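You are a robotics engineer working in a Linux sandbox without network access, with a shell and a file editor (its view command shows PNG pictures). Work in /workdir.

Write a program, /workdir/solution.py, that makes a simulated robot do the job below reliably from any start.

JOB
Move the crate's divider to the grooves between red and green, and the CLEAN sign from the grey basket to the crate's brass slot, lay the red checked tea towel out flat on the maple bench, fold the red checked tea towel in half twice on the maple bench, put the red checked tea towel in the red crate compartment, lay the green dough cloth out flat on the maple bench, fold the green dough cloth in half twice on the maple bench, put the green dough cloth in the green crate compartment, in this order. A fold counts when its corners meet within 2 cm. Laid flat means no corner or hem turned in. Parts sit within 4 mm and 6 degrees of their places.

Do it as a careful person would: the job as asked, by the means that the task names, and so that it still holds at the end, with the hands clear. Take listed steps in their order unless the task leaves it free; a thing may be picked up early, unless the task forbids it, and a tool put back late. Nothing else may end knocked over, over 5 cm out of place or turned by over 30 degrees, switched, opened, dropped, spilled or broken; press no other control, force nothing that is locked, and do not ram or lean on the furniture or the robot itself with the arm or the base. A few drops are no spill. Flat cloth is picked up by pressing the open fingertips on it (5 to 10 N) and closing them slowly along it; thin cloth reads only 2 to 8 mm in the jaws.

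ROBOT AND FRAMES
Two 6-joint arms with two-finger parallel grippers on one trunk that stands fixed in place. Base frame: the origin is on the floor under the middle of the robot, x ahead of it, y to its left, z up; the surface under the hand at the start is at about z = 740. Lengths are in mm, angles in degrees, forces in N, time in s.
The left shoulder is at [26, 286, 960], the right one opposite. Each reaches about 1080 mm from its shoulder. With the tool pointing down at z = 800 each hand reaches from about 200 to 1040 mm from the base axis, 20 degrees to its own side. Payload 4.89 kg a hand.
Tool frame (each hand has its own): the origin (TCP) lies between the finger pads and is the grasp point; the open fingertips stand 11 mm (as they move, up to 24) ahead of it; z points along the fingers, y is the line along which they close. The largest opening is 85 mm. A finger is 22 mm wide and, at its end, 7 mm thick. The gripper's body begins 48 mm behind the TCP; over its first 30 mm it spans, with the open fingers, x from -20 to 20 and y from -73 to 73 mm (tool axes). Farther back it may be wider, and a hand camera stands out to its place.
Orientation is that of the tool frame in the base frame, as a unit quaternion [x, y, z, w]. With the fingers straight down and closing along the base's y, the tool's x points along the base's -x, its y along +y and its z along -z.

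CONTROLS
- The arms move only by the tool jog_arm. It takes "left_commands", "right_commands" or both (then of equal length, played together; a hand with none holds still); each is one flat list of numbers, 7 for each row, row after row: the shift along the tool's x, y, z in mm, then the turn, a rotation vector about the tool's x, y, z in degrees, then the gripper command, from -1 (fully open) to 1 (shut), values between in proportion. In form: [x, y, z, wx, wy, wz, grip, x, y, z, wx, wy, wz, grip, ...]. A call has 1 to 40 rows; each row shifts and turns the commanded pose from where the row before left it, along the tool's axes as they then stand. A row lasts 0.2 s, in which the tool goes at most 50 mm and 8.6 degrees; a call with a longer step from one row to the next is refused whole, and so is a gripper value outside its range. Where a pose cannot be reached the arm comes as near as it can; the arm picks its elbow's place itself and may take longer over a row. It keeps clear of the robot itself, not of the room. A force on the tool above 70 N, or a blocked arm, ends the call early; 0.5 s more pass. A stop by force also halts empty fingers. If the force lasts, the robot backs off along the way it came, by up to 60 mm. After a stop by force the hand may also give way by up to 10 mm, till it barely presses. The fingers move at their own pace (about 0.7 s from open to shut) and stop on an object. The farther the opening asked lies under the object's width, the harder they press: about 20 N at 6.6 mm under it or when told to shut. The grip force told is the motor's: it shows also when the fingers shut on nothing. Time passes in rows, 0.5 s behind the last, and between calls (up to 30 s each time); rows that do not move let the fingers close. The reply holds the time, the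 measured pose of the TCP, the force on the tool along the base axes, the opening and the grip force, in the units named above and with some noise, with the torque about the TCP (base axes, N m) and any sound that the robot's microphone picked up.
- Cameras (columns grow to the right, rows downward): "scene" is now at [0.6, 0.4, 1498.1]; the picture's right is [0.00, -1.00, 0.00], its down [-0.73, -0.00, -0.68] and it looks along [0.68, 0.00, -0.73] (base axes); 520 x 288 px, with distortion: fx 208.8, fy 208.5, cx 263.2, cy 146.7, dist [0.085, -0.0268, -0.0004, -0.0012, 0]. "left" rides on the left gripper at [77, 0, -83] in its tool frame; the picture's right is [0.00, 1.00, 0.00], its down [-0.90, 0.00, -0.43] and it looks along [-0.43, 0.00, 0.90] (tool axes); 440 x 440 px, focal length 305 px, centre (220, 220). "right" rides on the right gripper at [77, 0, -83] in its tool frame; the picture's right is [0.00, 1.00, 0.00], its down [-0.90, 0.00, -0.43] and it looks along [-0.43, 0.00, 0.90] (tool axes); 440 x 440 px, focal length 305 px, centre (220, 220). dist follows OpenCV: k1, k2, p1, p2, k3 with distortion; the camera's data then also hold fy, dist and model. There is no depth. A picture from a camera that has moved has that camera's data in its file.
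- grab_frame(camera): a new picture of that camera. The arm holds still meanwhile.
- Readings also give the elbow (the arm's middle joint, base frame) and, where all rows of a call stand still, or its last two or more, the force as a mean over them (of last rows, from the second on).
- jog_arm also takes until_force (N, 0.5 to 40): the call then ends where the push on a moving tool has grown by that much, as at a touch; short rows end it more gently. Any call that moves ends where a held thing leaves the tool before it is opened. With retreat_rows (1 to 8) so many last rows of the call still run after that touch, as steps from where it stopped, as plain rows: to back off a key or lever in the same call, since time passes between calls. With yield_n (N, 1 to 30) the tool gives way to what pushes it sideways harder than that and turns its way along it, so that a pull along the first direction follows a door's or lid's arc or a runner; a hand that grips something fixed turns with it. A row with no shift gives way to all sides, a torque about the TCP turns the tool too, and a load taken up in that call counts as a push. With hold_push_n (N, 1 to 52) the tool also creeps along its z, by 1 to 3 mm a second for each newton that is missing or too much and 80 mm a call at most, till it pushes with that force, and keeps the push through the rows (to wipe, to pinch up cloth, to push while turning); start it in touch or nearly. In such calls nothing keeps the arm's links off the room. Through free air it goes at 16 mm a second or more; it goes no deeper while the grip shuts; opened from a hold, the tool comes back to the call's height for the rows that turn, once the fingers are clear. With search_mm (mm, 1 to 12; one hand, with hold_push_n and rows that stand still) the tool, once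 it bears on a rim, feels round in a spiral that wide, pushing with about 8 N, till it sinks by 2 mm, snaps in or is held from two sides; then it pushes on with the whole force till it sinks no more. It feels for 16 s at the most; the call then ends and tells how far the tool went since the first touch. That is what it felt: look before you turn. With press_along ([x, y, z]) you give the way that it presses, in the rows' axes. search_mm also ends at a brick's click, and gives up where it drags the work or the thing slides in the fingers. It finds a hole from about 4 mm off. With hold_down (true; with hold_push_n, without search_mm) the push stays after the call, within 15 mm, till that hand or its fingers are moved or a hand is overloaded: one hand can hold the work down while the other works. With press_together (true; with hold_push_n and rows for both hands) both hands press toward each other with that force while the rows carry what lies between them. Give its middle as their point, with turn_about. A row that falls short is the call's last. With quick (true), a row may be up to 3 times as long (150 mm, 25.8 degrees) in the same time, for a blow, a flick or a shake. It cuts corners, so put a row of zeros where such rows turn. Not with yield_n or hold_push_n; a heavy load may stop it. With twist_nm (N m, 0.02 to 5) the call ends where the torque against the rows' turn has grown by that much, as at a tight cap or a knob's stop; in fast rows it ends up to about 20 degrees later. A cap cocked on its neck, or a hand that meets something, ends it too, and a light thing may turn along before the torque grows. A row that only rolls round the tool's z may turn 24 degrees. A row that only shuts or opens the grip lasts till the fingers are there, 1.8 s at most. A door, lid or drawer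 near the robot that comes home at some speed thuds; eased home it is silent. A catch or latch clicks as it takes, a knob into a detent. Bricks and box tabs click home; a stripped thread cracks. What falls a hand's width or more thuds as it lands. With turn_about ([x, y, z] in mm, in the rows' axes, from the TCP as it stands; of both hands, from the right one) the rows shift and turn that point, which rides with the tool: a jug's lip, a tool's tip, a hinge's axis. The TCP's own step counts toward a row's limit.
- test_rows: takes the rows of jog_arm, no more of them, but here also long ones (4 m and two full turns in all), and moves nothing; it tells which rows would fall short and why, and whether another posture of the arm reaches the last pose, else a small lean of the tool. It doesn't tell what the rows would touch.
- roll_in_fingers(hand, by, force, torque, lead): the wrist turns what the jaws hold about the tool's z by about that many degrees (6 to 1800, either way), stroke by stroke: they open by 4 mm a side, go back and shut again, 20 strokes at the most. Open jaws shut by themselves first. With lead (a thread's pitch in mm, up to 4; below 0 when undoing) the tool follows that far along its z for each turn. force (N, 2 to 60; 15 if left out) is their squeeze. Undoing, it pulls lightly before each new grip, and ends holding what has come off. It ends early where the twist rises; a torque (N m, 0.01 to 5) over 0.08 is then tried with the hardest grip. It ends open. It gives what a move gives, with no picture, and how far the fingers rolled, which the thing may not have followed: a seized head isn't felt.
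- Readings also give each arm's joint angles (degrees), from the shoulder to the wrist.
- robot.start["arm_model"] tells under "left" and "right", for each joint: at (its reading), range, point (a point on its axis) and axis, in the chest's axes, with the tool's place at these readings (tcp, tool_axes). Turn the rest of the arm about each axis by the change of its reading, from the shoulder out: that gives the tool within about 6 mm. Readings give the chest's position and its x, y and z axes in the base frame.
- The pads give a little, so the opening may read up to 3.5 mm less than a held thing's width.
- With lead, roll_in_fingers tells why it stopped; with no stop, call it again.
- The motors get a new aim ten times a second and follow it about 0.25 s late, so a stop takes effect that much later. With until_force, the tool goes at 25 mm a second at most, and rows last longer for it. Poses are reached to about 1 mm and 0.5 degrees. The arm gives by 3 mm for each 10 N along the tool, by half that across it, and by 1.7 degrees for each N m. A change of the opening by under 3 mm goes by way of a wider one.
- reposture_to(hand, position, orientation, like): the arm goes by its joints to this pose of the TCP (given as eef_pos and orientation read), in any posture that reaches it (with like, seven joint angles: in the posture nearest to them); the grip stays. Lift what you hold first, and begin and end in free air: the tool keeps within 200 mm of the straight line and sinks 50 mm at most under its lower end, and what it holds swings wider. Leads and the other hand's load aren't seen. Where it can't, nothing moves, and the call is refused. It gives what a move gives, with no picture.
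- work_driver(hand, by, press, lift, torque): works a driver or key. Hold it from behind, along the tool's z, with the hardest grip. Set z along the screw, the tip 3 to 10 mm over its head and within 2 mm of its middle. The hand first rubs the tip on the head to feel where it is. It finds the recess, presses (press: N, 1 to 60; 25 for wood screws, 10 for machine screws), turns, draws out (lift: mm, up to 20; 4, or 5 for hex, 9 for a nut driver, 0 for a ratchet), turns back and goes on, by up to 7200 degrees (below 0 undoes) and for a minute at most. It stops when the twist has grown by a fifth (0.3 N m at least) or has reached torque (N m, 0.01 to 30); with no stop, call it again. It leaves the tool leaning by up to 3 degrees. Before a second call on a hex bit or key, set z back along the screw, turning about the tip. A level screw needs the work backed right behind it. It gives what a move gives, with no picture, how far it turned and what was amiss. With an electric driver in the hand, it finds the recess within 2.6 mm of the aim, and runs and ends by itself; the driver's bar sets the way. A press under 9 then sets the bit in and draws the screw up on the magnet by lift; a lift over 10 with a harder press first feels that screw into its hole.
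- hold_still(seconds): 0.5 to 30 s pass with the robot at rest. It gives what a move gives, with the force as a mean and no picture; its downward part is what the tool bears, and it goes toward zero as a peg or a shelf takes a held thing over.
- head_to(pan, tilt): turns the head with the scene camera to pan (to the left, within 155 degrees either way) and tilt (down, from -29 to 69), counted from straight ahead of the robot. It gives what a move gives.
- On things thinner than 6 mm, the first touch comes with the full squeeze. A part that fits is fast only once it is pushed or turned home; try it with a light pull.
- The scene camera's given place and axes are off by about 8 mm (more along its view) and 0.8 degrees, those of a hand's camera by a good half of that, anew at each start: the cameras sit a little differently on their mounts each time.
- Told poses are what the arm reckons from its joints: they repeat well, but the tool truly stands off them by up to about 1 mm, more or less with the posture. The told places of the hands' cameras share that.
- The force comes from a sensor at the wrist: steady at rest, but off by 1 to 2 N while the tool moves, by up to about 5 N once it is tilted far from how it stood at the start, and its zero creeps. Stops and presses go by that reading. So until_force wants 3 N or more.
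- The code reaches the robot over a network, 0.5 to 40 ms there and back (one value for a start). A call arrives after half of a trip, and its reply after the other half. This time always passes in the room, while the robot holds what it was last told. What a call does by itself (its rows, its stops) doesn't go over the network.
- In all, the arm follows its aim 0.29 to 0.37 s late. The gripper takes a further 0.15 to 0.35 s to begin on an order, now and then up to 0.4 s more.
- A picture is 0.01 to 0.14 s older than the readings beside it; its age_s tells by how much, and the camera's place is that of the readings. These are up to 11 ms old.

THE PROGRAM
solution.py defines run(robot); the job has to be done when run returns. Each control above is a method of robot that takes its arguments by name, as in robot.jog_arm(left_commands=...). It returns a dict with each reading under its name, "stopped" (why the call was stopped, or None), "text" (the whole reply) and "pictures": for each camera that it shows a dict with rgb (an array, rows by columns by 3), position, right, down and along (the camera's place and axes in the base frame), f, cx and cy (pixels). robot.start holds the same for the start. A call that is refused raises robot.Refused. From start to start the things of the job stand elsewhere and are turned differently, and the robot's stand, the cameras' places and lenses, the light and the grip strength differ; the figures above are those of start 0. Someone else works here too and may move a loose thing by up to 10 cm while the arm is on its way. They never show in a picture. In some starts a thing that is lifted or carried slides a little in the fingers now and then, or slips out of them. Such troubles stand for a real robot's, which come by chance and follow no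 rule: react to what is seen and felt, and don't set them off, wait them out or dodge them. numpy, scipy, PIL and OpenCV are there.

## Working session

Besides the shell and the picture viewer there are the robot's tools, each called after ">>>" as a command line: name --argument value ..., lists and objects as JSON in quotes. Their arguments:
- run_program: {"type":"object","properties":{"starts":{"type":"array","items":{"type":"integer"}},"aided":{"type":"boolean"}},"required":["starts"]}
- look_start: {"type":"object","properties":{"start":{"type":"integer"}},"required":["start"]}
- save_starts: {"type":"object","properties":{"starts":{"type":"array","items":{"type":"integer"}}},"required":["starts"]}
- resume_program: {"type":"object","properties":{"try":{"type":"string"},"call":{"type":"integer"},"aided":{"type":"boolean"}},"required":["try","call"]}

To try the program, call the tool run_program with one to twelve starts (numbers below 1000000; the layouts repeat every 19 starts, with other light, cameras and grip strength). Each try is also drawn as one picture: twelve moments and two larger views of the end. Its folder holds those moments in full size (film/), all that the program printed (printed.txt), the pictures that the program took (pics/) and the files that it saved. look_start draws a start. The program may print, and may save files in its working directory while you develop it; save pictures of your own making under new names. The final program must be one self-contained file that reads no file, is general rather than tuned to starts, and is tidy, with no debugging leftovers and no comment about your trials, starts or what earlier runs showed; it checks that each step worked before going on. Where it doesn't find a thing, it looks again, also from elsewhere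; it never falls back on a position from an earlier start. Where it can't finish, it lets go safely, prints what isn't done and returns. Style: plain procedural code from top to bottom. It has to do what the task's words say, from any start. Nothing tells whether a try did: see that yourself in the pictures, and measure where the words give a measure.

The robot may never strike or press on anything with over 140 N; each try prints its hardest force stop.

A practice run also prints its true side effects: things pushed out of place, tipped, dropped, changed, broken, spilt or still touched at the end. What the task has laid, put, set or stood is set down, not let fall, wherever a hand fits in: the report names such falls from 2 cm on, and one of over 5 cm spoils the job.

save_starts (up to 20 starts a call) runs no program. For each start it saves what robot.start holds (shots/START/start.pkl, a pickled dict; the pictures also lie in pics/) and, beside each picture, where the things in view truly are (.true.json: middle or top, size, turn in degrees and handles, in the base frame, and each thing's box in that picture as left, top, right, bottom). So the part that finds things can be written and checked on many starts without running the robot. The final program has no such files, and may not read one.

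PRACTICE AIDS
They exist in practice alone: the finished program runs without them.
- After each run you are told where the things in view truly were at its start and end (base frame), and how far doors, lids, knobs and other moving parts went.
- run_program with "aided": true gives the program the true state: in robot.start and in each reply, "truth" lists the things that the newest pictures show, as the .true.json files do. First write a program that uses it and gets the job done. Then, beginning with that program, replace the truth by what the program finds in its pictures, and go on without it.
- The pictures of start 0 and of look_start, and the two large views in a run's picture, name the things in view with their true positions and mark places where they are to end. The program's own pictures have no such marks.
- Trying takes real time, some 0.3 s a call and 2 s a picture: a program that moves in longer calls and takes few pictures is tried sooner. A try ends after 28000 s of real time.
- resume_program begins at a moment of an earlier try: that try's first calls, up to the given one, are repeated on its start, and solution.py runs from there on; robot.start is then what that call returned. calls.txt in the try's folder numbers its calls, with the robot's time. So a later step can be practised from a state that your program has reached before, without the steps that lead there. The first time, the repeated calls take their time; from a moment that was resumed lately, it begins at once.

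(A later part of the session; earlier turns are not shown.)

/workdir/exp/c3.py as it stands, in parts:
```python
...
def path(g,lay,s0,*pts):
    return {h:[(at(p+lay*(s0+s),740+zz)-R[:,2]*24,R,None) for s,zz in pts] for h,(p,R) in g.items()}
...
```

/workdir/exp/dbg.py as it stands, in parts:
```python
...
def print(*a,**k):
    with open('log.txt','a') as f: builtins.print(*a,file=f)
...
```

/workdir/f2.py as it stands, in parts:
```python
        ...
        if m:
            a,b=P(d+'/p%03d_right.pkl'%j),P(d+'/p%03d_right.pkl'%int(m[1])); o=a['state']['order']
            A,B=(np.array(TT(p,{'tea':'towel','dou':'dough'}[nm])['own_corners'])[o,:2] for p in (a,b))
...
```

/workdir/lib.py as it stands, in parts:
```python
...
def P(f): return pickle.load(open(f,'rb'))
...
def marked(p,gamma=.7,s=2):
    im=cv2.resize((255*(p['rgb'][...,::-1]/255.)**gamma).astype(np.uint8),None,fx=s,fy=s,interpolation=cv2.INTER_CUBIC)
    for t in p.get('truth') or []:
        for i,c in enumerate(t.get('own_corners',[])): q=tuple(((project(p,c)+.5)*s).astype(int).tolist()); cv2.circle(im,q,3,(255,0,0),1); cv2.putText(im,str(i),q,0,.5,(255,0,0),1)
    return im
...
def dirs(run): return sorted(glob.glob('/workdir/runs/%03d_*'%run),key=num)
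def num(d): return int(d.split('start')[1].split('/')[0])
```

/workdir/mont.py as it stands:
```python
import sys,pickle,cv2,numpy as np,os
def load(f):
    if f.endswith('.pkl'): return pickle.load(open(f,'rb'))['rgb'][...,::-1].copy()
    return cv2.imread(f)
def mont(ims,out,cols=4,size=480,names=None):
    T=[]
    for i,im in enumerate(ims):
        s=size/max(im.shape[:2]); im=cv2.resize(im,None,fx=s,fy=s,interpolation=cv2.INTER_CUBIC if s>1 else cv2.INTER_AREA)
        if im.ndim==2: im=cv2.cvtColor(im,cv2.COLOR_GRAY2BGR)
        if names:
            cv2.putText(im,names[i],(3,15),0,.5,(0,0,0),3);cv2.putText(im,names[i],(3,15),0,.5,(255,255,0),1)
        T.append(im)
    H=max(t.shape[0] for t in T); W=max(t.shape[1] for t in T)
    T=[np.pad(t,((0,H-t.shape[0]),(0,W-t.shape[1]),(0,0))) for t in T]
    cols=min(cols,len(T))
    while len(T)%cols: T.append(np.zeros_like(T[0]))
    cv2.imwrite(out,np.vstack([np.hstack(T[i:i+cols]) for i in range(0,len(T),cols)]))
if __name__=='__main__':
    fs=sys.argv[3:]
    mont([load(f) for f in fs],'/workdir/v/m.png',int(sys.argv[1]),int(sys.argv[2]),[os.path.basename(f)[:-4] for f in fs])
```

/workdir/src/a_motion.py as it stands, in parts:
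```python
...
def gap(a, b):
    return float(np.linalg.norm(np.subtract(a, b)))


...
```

```bash
cd /workdir && cat fl.py; python3 fl.py 51:51 51:55 2>&1 | cut -c1-200
```

```text
exec(open('/workdir/lib.py').read())
for a in sys.argv[1:]:
  run,s=a.split(':')
  for f in sorted(glob.glob('/workdir/runs/%03d_start%s/p*right.pkl'%(int(run),s))):
    p=P(f)
    if 'see' not in p['who'] or p['position'][2]<1200: continue
    state.update(p['state']); p=remounted(p,state['mounts']['right']); c=DOUGH_CLOTH if state['filled'] else TOWEL
    o=outline_in(p,c,state['cloth']); t=TT(p,c['name'])
    if o is None or t['lies_open']<.95: continue
    q=corners_of(o); print(a,f[-13:-10],c['name'][:3],lies_flat(o,c),'%.2f %.3f'%(t['lies_open'],area(o)/np.prod(c['size'])),sides_of(q).round(),[round(angle_at(o,x)) for x in q],[int(x[2]-740) for x in t['own_corners']],t['top_z']-740)
51:51 083 tea True 1.00 0.971 [293. 410. 297. 419.] [105, 91, 99, 106] [1, 1, 1, 5] 12.0
51:51 097 tea True 1.00 0.970 [296. 419. 297. 414.] [112, 105, 99, 99] [1, 1, 1, 2] 7.0
51:51 151 dou False 0.98 0.907 [258. 279. 251. 276.] [106, 88, 89, 83] [5, 1, 1, 20] 20.0
51:51 160 dou False 1.00 0.940 [255. 279. 276. 279.] [99, 83, 99, 78] [4, 1, 1, 22] 22.0
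51:51 168 dou False 1.00 0.932 [258. 276. 273. 281.] [105, 94, 94, 75] [1, 1, 1, 22] 22.0
51:51 176 dou False 1.00 0.938 [255. 279. 276. 279.] [119, 88, 94, 78] [1, 1, 1, 22] 22.0
51:51 184 dou False 1.00 0.931 [253. 276. 273. 282.] [128, 84, 94, 79] [1, 1, 1, 20] 20.0
51:51 193 dou False 1.00 0.930 [251. 278. 275. 280.] [136, 88, 94, 78] [1, 1, 1, 21] 21.0
51:51 210 dou False 1.00 0.933 [249. 278. 275. 280.] [131, 94, 94, 78] [1, 1, 1, 24] 24.0
51:51 218 dou False 1.00 0.927 [262. 276. 272. 279.] [127, 89, 100, 75] [1, 1, 1, 13] 16.0
51:51 226 dou False 1.00 0.933 [254. 278. 275. 280.] [135, 88, 94, 78] [1, 1, 1, 18] 18.0
51:51 234 dou True 1.00 0.940 [269. 276. 275. 278.] [106, 88, 96, 74] [1, 3, 1, 12] 15.0
51:55 081 tea False 0.99 0.961 [269. 423. 294. 418.] [106, 100, 99, 99] [1, 1, 1, 1] 12.0
51:55 089 tea False 1.00 0.968 [294. 416. 297. 420.] [105, 128, 94, 99] [1, 1, 1, 10] 10.0
51:55 098 tea True 0.99 0.969 [293. 420. 296. 416.] [105, 105, 94, 105] [1, 1, 2, 7] 8.0
51:55 162 dou False 1.00 0.939 [261. 278. 273. 273.] [94, 88, 94, 94] [1, 2, 1, 27] 27.0
51:55 170 dou False 1.00 0.931 [263. 276. 273. 275.] [123, 88, 94, 78] [1, 1, 1, 9] 15.0
51:55 179 dou False 1.00 0.937 [261. 279. 273. 267.] [114, 88, 94, 78] [1, 1, 1, 10] 16.0
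51:55 188 dou False 1.00 0.937 [261. 276. 272. 272.] [110, 88, 94, 75] [1, 1, 1, 11] 13.0
51:55 197 dou False 1.00 0.936 [261. 276. 273. 269.] [124, 94, 99, 79] [1, 1, 1, 11] 13.0
51:55 206 dou False 1.00 0.937 [263. 275. 273. 270.] [115, 88, 88, 78] [1, 1, 1, 11] 13.0
51:55 215 dou False 1.00 0.937 [261. 278. 275. 267.] [115, 94, 94, 78] [1, 1, 1, 11] 13.0
51:55 224 dou False 1.00 0.937 [263. 276. 275. 272.] [131, 88, 94, 70] [1, 1, 1, 11] 13.0
51:55 232 dou False 1.00 0.935 [258. 276. 276. 272.] [131, 94, 94, 78] [1, 1, 1, 11] 13.0
51:55 240 dou True 1.00 0.936 [264. 275. 273. 281.] [120, 88, 94, 79] [1, 1, 1, 10] 13.0
```

```bash
cd /workdir && cat lib.py sub.py mkr.py sees.py who.py
```

```text
import glob,pickle,sys,json,os
for f in sorted(glob.glob('/workdir/src/*.py')): exec(compile(open(f).read(),f,'exec'))
from mont import mont
np.set_printoptions(precision=1,suppress=True,linewidth=200)
def P(f): return pickle.load(open(f,'rb'))
def ortho(p,mid,reach,z=745,step=.5,lines=50):
    G=grid(mid,reach,z,step); im=sample(p,G)[::-1,::-1,::-1].copy()
    def px(q): return (int((mid[1]+reach-q[1])/step),int((mid[0]+reach-q[0])/step))
    if lines:
      for v in range(-1000,1300,lines):
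        if abs(v-mid[0])<reach: y=px((v,0))[1]; cv2.line(im,(0,y),(9999,y),(255,255,0),1); cv2.putText(im,str(v),(2,y-2),0,.45,(0,0,0),1)
        if abs(v-mid[1])<reach: x=px((0,v))[0]; cv2.line(im,(x,0),(x,9999),(255,255,0),1); cv2.putText(im,str(v),(x+2,32),0,.45,(0,0,0),1)
    for t in p.get('truth') or []:
        for i,c in enumerate(t.get('own_corners',[])): cv2.circle(im,px(c),4,(255,0,0),2); cv2.putText(im,str(i),px(c),0,.6,(255,0,0),2)
    return im,px
def marked(p,gamma=.7,s=2):
    im=cv2.resize((255*(p['rgb'][...,::-1]/255.)**gamma).astype(np.uint8),None,fx=s,fy=s,interpolation=cv2.INTER_CUBIC)
    for t in p.get('truth') or []:
        for i,c in enumerate(t.get('own_corners',[])): q=tuple(((project(p,c)+.5)*s).astype(int).tolist()); cv2.circle(im,q,3,(255,0,0),1); cv2.putText(im,str(i),q,0,.5,(255,0,0),1)
    return im
def layout(s):
    d={}
    for f in glob.glob('/workdir/shots/%d/pics/*.true.json'%(s%19)):
        for t in json.load(open(f))['things']: d[t['name']]=t
    return d
def TT(p,n):
    return ([t for t in (p.get('truth') or [] if 'rgb' in p else p.values()) if n in t['name']] or [None])[0]
def TP(p,n):
    t=TT(p,n); q=np.array([*t['centre'][:2],t['yaw']-90.]); return at(world(q,({'l':6.5,'b':-6.2}.get(n[0],0),0)),q[2])
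def dirs(run): return sorted(glob.glob('/workdir/runs/%03d_*'%run),key=num)
def num(d): return int(d.split('start')[1].split('/')[0])
def sub(f,a,b):
    f=f if '/' in f else 'src/'+f
    s=open('/workdir/'+f).read(); assert s.count(a)==1,(f,a,s.count(a)); open('/workdir/'+f,'w').write(s.replace(a,b))
def redef(f,name,new):
    import re
    f=f if '/' in f else 'src/'+f
    s=open('/workdir/'+f).read(); m=re.search(r'^def %s\(.*?(?=^\S(?!\s*\))|\Z)'%name,s[0:],re.S|re.M) 
    a=s.index('def %s('%name); m=re.search(r'\n\n\n(?=\S)',s[a:]); b=a+m.start()+1 if m else len(s)
    open('/workdir/'+f,'w').write(s[:a]+new.lstrip('\n')+s[b:] if new else s[:a]+s[b+2:])
# python3 mkr.py RUN START PIC < body
exec(open('/workdir/lib.py').read())
import base64,subprocess
p=P(glob.glob('/workdir/runs/%03d_start%s/p%03d_*.pkl'%(int(sys.argv[1]),sys.argv[2],int(sys.argv[3])))[0])
def lit(x): return 'np.array(%r)'%x.tolist() if isinstance(x,np.ndarray) else '{'+','.join('%r:%s'%(k,lit(v)) for k,v in x.items())+'}' if isinstance(x,dict) else repr(float(x) if isinstance(x,np.floating) else x)
body=''.join('    '+l for l in sys.stdin)
open('/workdir/exp/r.py','w').write("@guarded\ndef run(robot):\n    robot=dwake(robot); D['verbose']=False; state.update(%s)\n%s"%(lit(p['state']),body))
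subprocess.call(['/workdir/mk.sh','r'])
# python3 sees.py RUN starts(comma) first last cols size
exec(open('/workdir/lib.py').read())
run=int(sys.argv[1]); S=[int(x) for x in sys.argv[2].split(',')] if sys.argv[2]!='all' else None; idx=eval(sys.argv[3]); cols,size=map(int,sys.argv[4:6]); ims=[]
for d in dirs(run):
    if S and num(d) not in S: continue
    ps=[(f,p) for f in sorted(glob.glob(d+'/p*right.pkl')) for p in [P(f)] if 'see' in p['who']]
    for i in idx:
        if i>=len(ps): ims.append(np.zeros((size,size,3),np.uint8)); continue
        f,p=ps[i]; state.update(p['state']); p=remounted(p,state['mounts']['right']); r=(p['position'][2]-740-170)*.75+25
        cs=[(c,o) for c in (TOWEL,DOUGH_CLOTH) for o in [outline_in(p,c,state['cloth'])] if o is not None]
        m=(cs[0][1].min(0)+cs[0][1].max(0))/2 if cs else state['cloth']
        im,px=ortho(p,m,r,744,2*r/size,0)
        for c,o in cs: cv2.polylines(im,[np.array([px(q) for q in o])],True,(200,0,200),1)
        cv2.putText(im,'%d %s'%(num(d),f.split('/')[-1][:4]),(3,14),0,.5,(0,0,0),1); ims.append(im)
mont(ims,'/workdir/v/m.png',cols,size)
# python3 who.py RUN START names idxexpr cols size
exec(open('/workdir/lib.py').read())
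ps=[(f,p) for s in sys.argv[2].split(',') for f in sorted(glob.glob('/workdir/runs/%03d_start%s/p*.pkl'%(int(sys.argv[1]),s))) for p in [P(f)] if set(sys.argv[3].split(','))&set(p['who'])]
ps=eval('ps'+sys.argv[4])
mont([marked(p,.8) for f,p in ps],'/workdir/v/m.png',int(sys.argv[5]),int(sys.argv[6]),[f.split('start')[1][:-4] for f,p in ps])
```

```bash
cd /workdir && cat > hang.py <<'E'
exec(open('/workdir/lib.py').read())
ims=[];names=[]
for s in (41,49,51,52):
    fs=sorted(glob.glob('runs/051_start%d/p*right.pkl'%s))
    for i,f in enumerate(fs):
        p=P(f)
        n=int(f.split('/p')[-1][:3])
        if os.path.exists(f.replace('p%03d_right'%n,'p%03d_scene'%(n+1))) and 'g' in p['who'] or p['who'][1:]==['look','stow']:
            ims.append(marked(p,.8)); names.append('%d %d'%(s,n))
mont(ims,'v/m.png',4,400,names)
E
python3 hang.py
```

```text
(no output)
```

View /workdir/v/m.png

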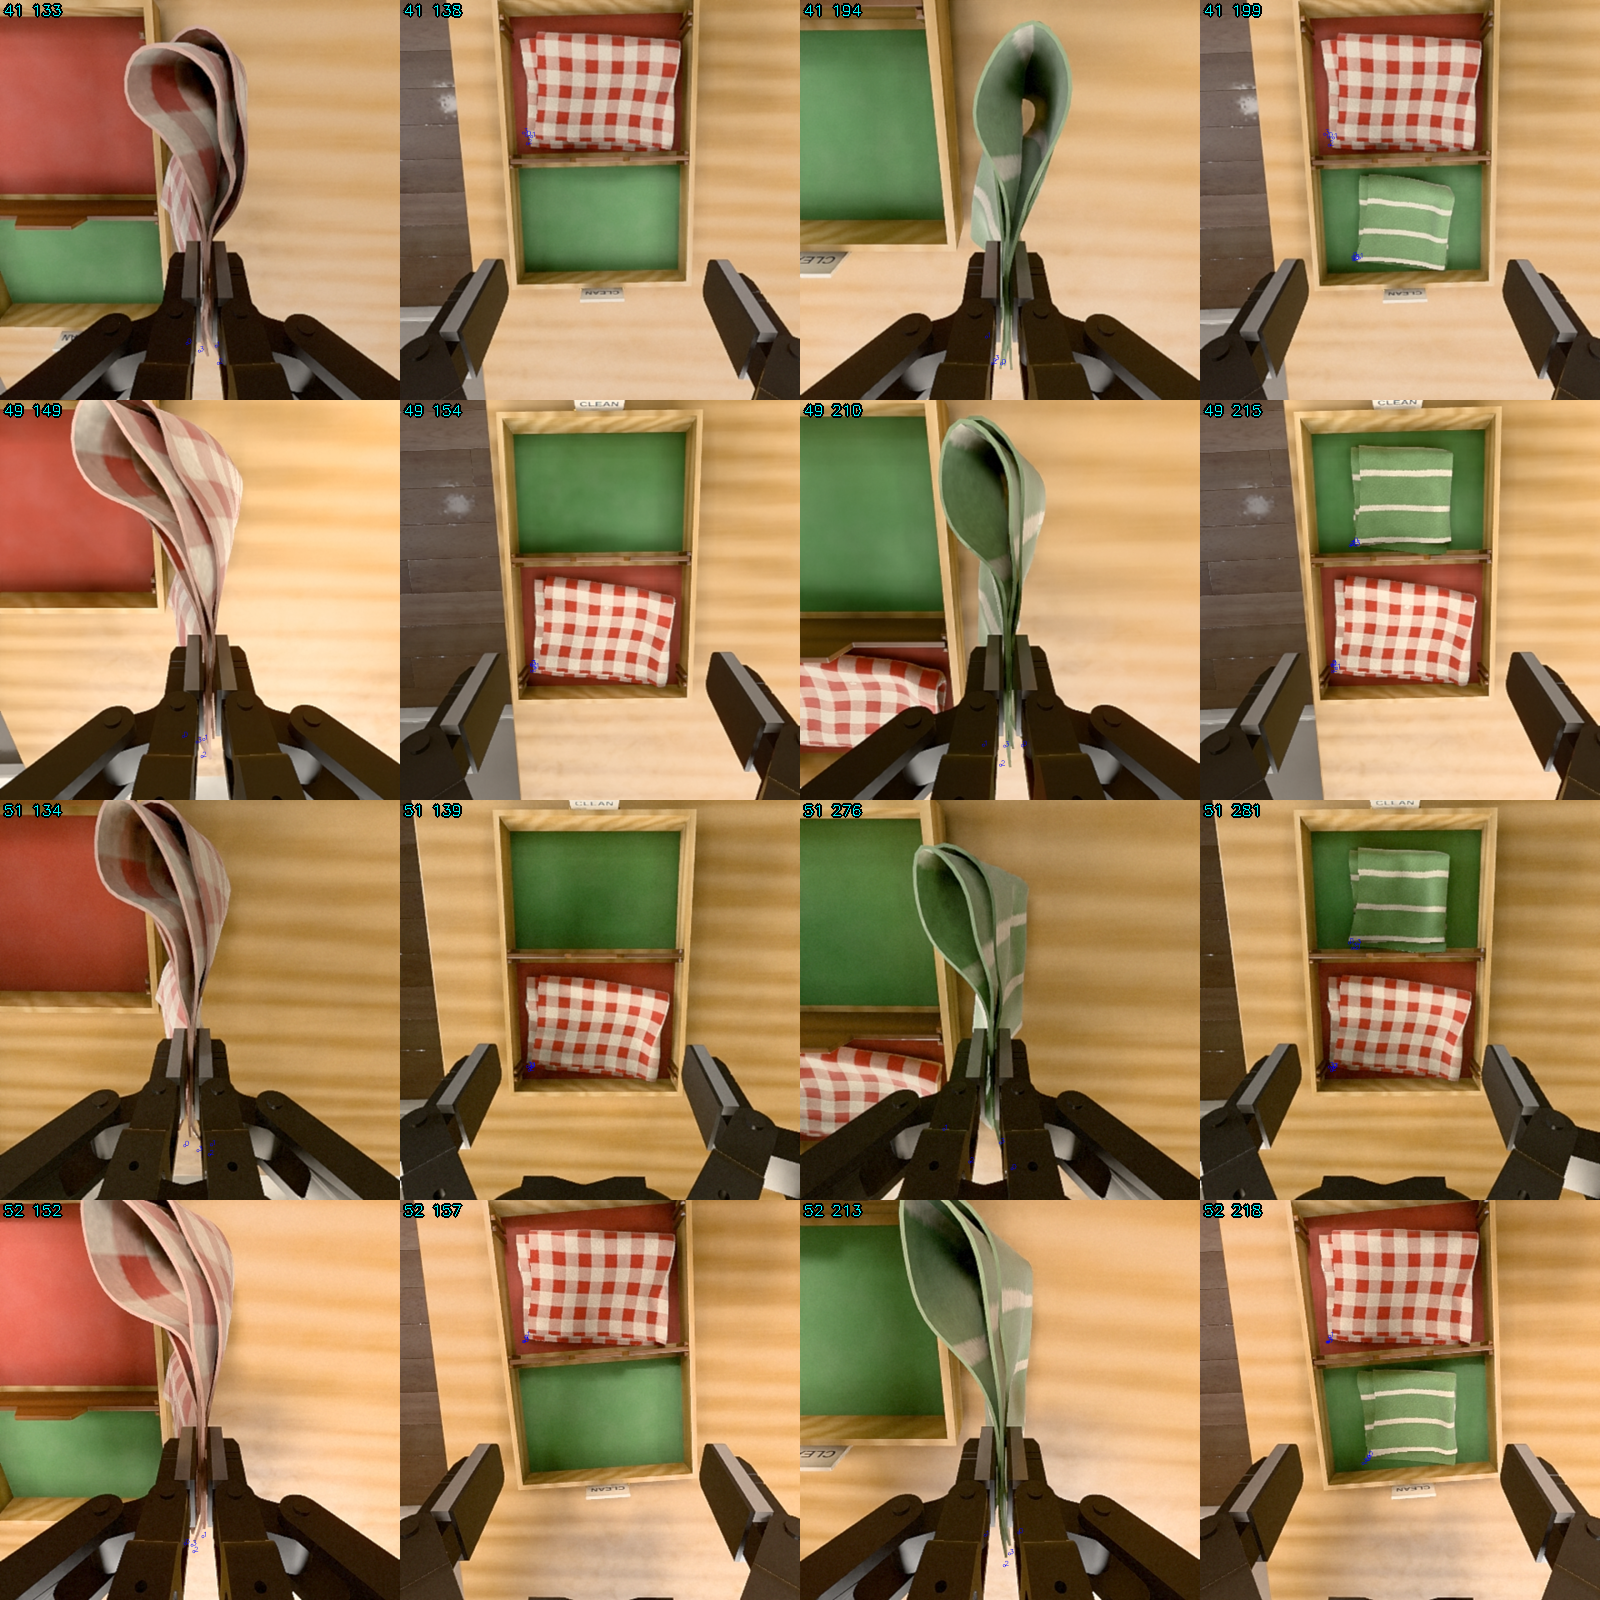

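```bash
cd /workdir && cat > moved.py <<'E'
exec(open('/workdir/lib.py').read())
for run in range(28,52):
  for d in dirs(run):
    last={}
    for f in sorted(glob.glob(d+'/p*.pkl')):
        p=P(f)
        if not p.get('truth') or 'state' not in p: continue
        for t in p['truth']:
            n=t['name']
            key='crate' if n.startswith('linen') else 'basket' if n.startswith('basket') else None
            if 'centre' not in t: continue
            c=np.array(t['centre'][:2])
            if key and key in p['state']:
                e=gap(c,p['state'][key][:2])
                if e>25 and (n not in last or gap(last[n],c)>10): print(run,num(d),f.split('/')[-1],n,round(e),p.get('who'))
            elif not key and n in last and gap(last[n],c)>15 and not any(w in n for w in('towel','cloth','divider','sign','slot','pocket')): print('  other',run,num(d),f.split('/')[-1],n,round(gap(last[n],c)))
            last[n]=c
print(last.keys())
E
timeout 550 python3 moved.py | cut -c1-150 | tail -40
```

```text
  other 50 65 p028_left.pkl grey wash basket 21
  other 50 65 p051_left.pkl grey wash basket 21
  other 50 65 p090_left.pkl grey wash basket 21
  other 50 66 p028_left.pkl grey wash basket 116
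  other 50 66 p051_left.pkl grey wash basket 61
  other 50 66 p075_left.pkl grey wash basket 61
  other 50 69 p028_left.pkl grey wash basket 22
  other 50 69 p051_left.pkl grey wash basket 19
  other 50 69 p080_left.pkl grey wash basket 18
  other 50 69 p228_left.pkl grey wash basket 24
  other 50 75 p028_left.pkl grey wash basket 24
50 75 p196_right.pkl linen crate 28 ['photo', 'look', 'find']
  other 50 75 p213_left.pkl grey wash basket 25
  other 51 41 p028_left.pkl grey wash basket 20
  other 51 41 p051_left.pkl grey wash basket 41
  other 51 41 p073_left.pkl grey wash basket 40
  other 51 41 p219_left.pkl grey wash basket 19
  other 51 42 p028_left.pkl grey wash basket 137
  other 51 42 p051_left.pkl grey wash basket 41
  other 51 42 p073_left.pkl grey wash basket 43
  other 51 42 p218_left.pkl grey wash basket 134
  other 51 47 p028_left.pkl grey wash basket 104
  other 51 47 p058_left.pkl grey wash basket 80
  other 51 48 p028_left.pkl grey wash basket 103
  other 51 48 p206_left.pkl grey wash basket 102
  other 51 49 p028_left.pkl grey wash basket 90
  other 51 49 p235_left.pkl grey wash basket 89
  other 51 50 p028_left.pkl grey wash basket 20
51 52 p021_right.pkl linen crate 39 ['photo', 'look', 'find']
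  other 51 52 p035_left.pkl grey wash basket 42
  other 51 52 p063_left.pkl grey wash basket 20
  other 51 52 p085_left.pkl grey wash basket 21
51 52 p228_right.pkl linen crate 34 ['photo', 'look', 'find']
  other 51 52 p252_left.pkl grey wash basket 42
  other 51 55 p028_left.pkl grey wash basket 20
  other 51 55 p309_left.pkl grey wash basket 20
  other 51 63 p028_left.pkl grey wash basket 169
  other 51 63 p071_left.pkl grey wash basket 181
  other 51 63 p100_left.pkl grey wash basket 181
dict_keys(['linen crate', 'crate divider', 'clean sign', 'red checked tea towel', 'green dough cloth', 'grey wash basket'])
```

```bash
cd /workdir && sed -i "s/n.startswith('basket')/'basket' in n/" moved.py && timeout 550 python3 moved.py | cut -c1-150 | tail -30; grep -il "someone\|moved by\|was moved" runs/*/*.txt | head
```

```text
29 34 p018_right.pkl linen crate 31 ['photo', 'look', 'find']
32 34 p018_right.pkl linen crate 36 ['photo', 'look', 'find']
34 15 p021_right.pkl linen crate 44 ['photo', 'look', 'find']
38 0 p090_right.pkl linen crate 72 ['photo', 'look', 'find']
38 1 p133_right.pkl linen crate 37 ['photo', 'look', 'find']
38 2 p130_right.pkl linen crate 34 ['photo', 'look', 'find']
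38 3 p083_right.pkl linen crate 67 ['photo', 'look', 'find']
38 7 p081_right.pkl linen crate 127 ['photo', 'look', 'find']
38 11 p136_right.pkl linen crate 35 ['photo', 'look', 'find']
38 11 p138_right.pkl linen crate 49 ['photo', 'look', 'find']
38 18 p137_right.pkl linen crate 36 ['photo', 'look', 'find']
45 53 p185_right.pkl linen crate 41 ['photo', 'look', 'find']
50 75 p196_right.pkl linen crate 28 ['photo', 'look', 'find']
51 52 p021_right.pkl linen crate 39 ['photo', 'look', 'find']
51 52 p228_right.pkl linen crate 34 ['photo', 'look', 'find']
dict_keys(['linen crate', 'crate divider', 'clean sign', 'red checked tea towel', 'green dough cloth', 'grey wash basket'])
```

```bash
cd /workdir && cut -c1-210 runs/051_start50/log.txt | head -60; ls runs/051_start50 | head -50; echo; cut -c1-210 runs/051_start47/log.txt | head -30
```

```text
> take #17 t=21 (right [ 530.4 -234.8 796. ] arr 26 24) -> True
> take #24 t=35 (left [540.1 272.2 801. ] arr 26 24) -> True
> take #33 t=50 (right [ 409.9 -443.5 800. ] arr 22 42) -> True
  #39 jog 8r 3s t=65 r [584.9, -438.3, 821.4] F[0.1, 0.7, 1.8] o6.0 g33.3 stopped in row 5 (right hand): the force on the tool changed by as muc 
> ease_divider_in #39 t=65 (-90.00 800.00) -> False
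  #41 jog 9r 4s t=70 r [497.4, -443.4, 799.4] F[0.6, 0.1, 0.5] o6.0 g32.5 stopped in row 9 (right hand): the force on the tool changed by as muc 
  #45 jog 9r 4s t=77 r [585.3, -440.7, 925.5] F[-0.1, 0.2, -0.6] o0.0 g27.5 stopped in row 9 (right hand): the held thing left the tool; the comma 
  #51 jog 28r 5s t=88 r [586.6, -441.3, 860.8] F[0.2, 0.3, 1.1] o0.0 g27.1 stopped in row 24 (right hand): the force on the tool changed by as mu 
> height_of #52 t=89 ([ 586.4 -441.7 925.1] -89.45 812.00) -> 836.80
> take #57 t=100 (right [ 585.3 -435. 800. ] arr 22 42) -> True
  #63 jog 8r 4s t=116 r [586.3, -433.2, 800.4] F[0.5, -0.6, 1.1] o6.0 g32.2 stopped in row 8 (right hand): the force on the tool changed by as muc 
> ease_divider_in #63 t=116 (-90.00 800.00) -> True
  #67 jog 3r 2s t=120 r [586.7, -433.5, 844.5] F[0.2, 0.2, 0.9] o6.0 g32.5 stopped in row 2 (right hand): the force on the tool changed by as muc 
> height_of #68 t=122 ([ 586.2 -433.2 800.4] -89.53 812.00) -> 820.50
> take #73 t=133 (right [ 585.5 -435.3 800. ] arr 22 42) -> True
  #79 jog 8r 3s t=147 r [586.8, -433.3, 834.0] F[0.7, 0.1, 0.4] o6.0 g32.9 stopped in row 3 (right hand): the force on the tool changed by as muc 
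> ease_divider_in #79 t=147 (-90.00 800.00) -> False
  #81 jog 9r 3s t=151 r [495.9, -437.6, 812.3] F[0.8, -0.6, 1.3] o6.0 g32.5 stopped in row 8 (right hand): the force on the tool changed by as muc 
  #89 jog 8r 3s t=169 r [585.7, -433.2, 820.2] F[0.9, -1.1, 0.3] o6.0 g32.7 stopped in row 6 (right hand): the force on the tool changed by as muc 
> ease_divider_in #89 t=169 (-90.00 800.00) -> False
  #90 jog 8r 3s t=171 r [505.7, -437.1, 888.7] F[-0.8, 0.4, 1.0] o0.0 g27.5 stopped in row 8 (right hand): the held thing left the tool; the comma 
  #101 jog 28r 6s t=191 r [586.9, -436.2, 860.3] F[0.2, -0.2, 1.7] o0.0 g27.5 stopped in row 24 (right hand): the force on the tool changed by as mu 
> height_of #102 t=192 ([ 586.1 -436.1 925.2] -89.45 812.00) -> 836.30
> take #107 t=204 (right [ 585.6 -434.1 800. ] arr 22 42) -> True
> ease_divider_in #113 t=219 (-90.00 800.00) -> True
  #117 jog 3r 3s t=224 r [587.0, -433.6, 841.2] F[0.9, 0.1, 1.0] o6.0 g32.9 stopped in row 3 (right hand): the force on the tool changed by as muc 
> height_of #118 t=226 ([ 586.6 -433.7 800.2] -89.46 812.00) -> 817.20
Stopped, since the divider does not go into the grooves. Not done: moving the divider, moving the CLEAN sign, folding and stowing the tea towel, folding and stowing the dough cloth, sliding the crate and the ba
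  #119 jog 22r 3s t=228 r [586.9, -433.6, 841.2] F[0.5, -0.4, 1.3] o6.0 g32.1 stopped in row 10 (right hand): the force on the tool changed by as mu 
calls.txt
film
film.png
log.txt
p002_scene.pkl
p004_right.pkl
p005_left.pkl
p007_right.pkl
p008_left.pkl
p010_right.pkl
p011_left.pkl
p013_right.pkl
p014_left.pkl
p021_right.pkl
p028_left.pkl
p030_right.pkl
p036_right.pkl
p047_right.pkl
p054_right.pkl
p060_right.pkl
p070_right.pkl
p076_right.pkl
p086_right.pkl
p097_right.pkl
p104_right.pkl
p110_right.pkl
pics
printed.txt
solution.py

> take #17 t=21 (right [ 680.5 -126.4 796. ] arr 26 24) -> True
> take #24 t=34 (left [678.2 374.2 801. ] arr 26 24) -> True
> take #33 t=49 (right [ 531.5 -349.6 800. ] arr 22 42) -> True
  #39 jog 8r 2s t=64 r [705.9, -345.5, 836.0] F[0.1, -0.1, 1.1] o0.0 g21.7 stopped in row 3 (right hand): the force on the tool changed by as muc 
> ease_divider_in #39 t=64 (-90.00 800.00) -> False
  #50 jog 28r 8s t=85 r [705.9, -349.2, 836.0] F[-0.3, 0.2, 1.2] o0.0 g21.6 stopped in row 28 (right hand): the force on the tool changed by as mu 
> height_of #51 t=86 ([ 705.4 -348.4 924.9] -89.64 812.00) -> 812.00
  -- move_divider 51 86.4 [ 450.1 -484.5]
> take #54 t=92 (left [679.8 270.7 801. ] arr 26 24) -> True
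> take #63 t=110 (right [482.8 306.5 822. ] arr 24 25) -> True
  #65 jog 27r 8s t=116 r [793.1, -187.4, 929.9] F[0.2, 0.2, 0.3] o0.0 g19.9 stopped in row 21 (right hand): the held thing left the tool; the comm ['heard']
> feel_sign_in #68 t=120 (822.00) -> False
> height_of #73 t=130 ([ 893.8 -343.9 877.9] -89.63 816.00) -> 811.90
Stopped, since the sign does not go into the slot. Not done: moving the CLEAN sign, folding and stowing the tea towel, folding and stowing the dough cloth, sliding the crate and the basket back.
```

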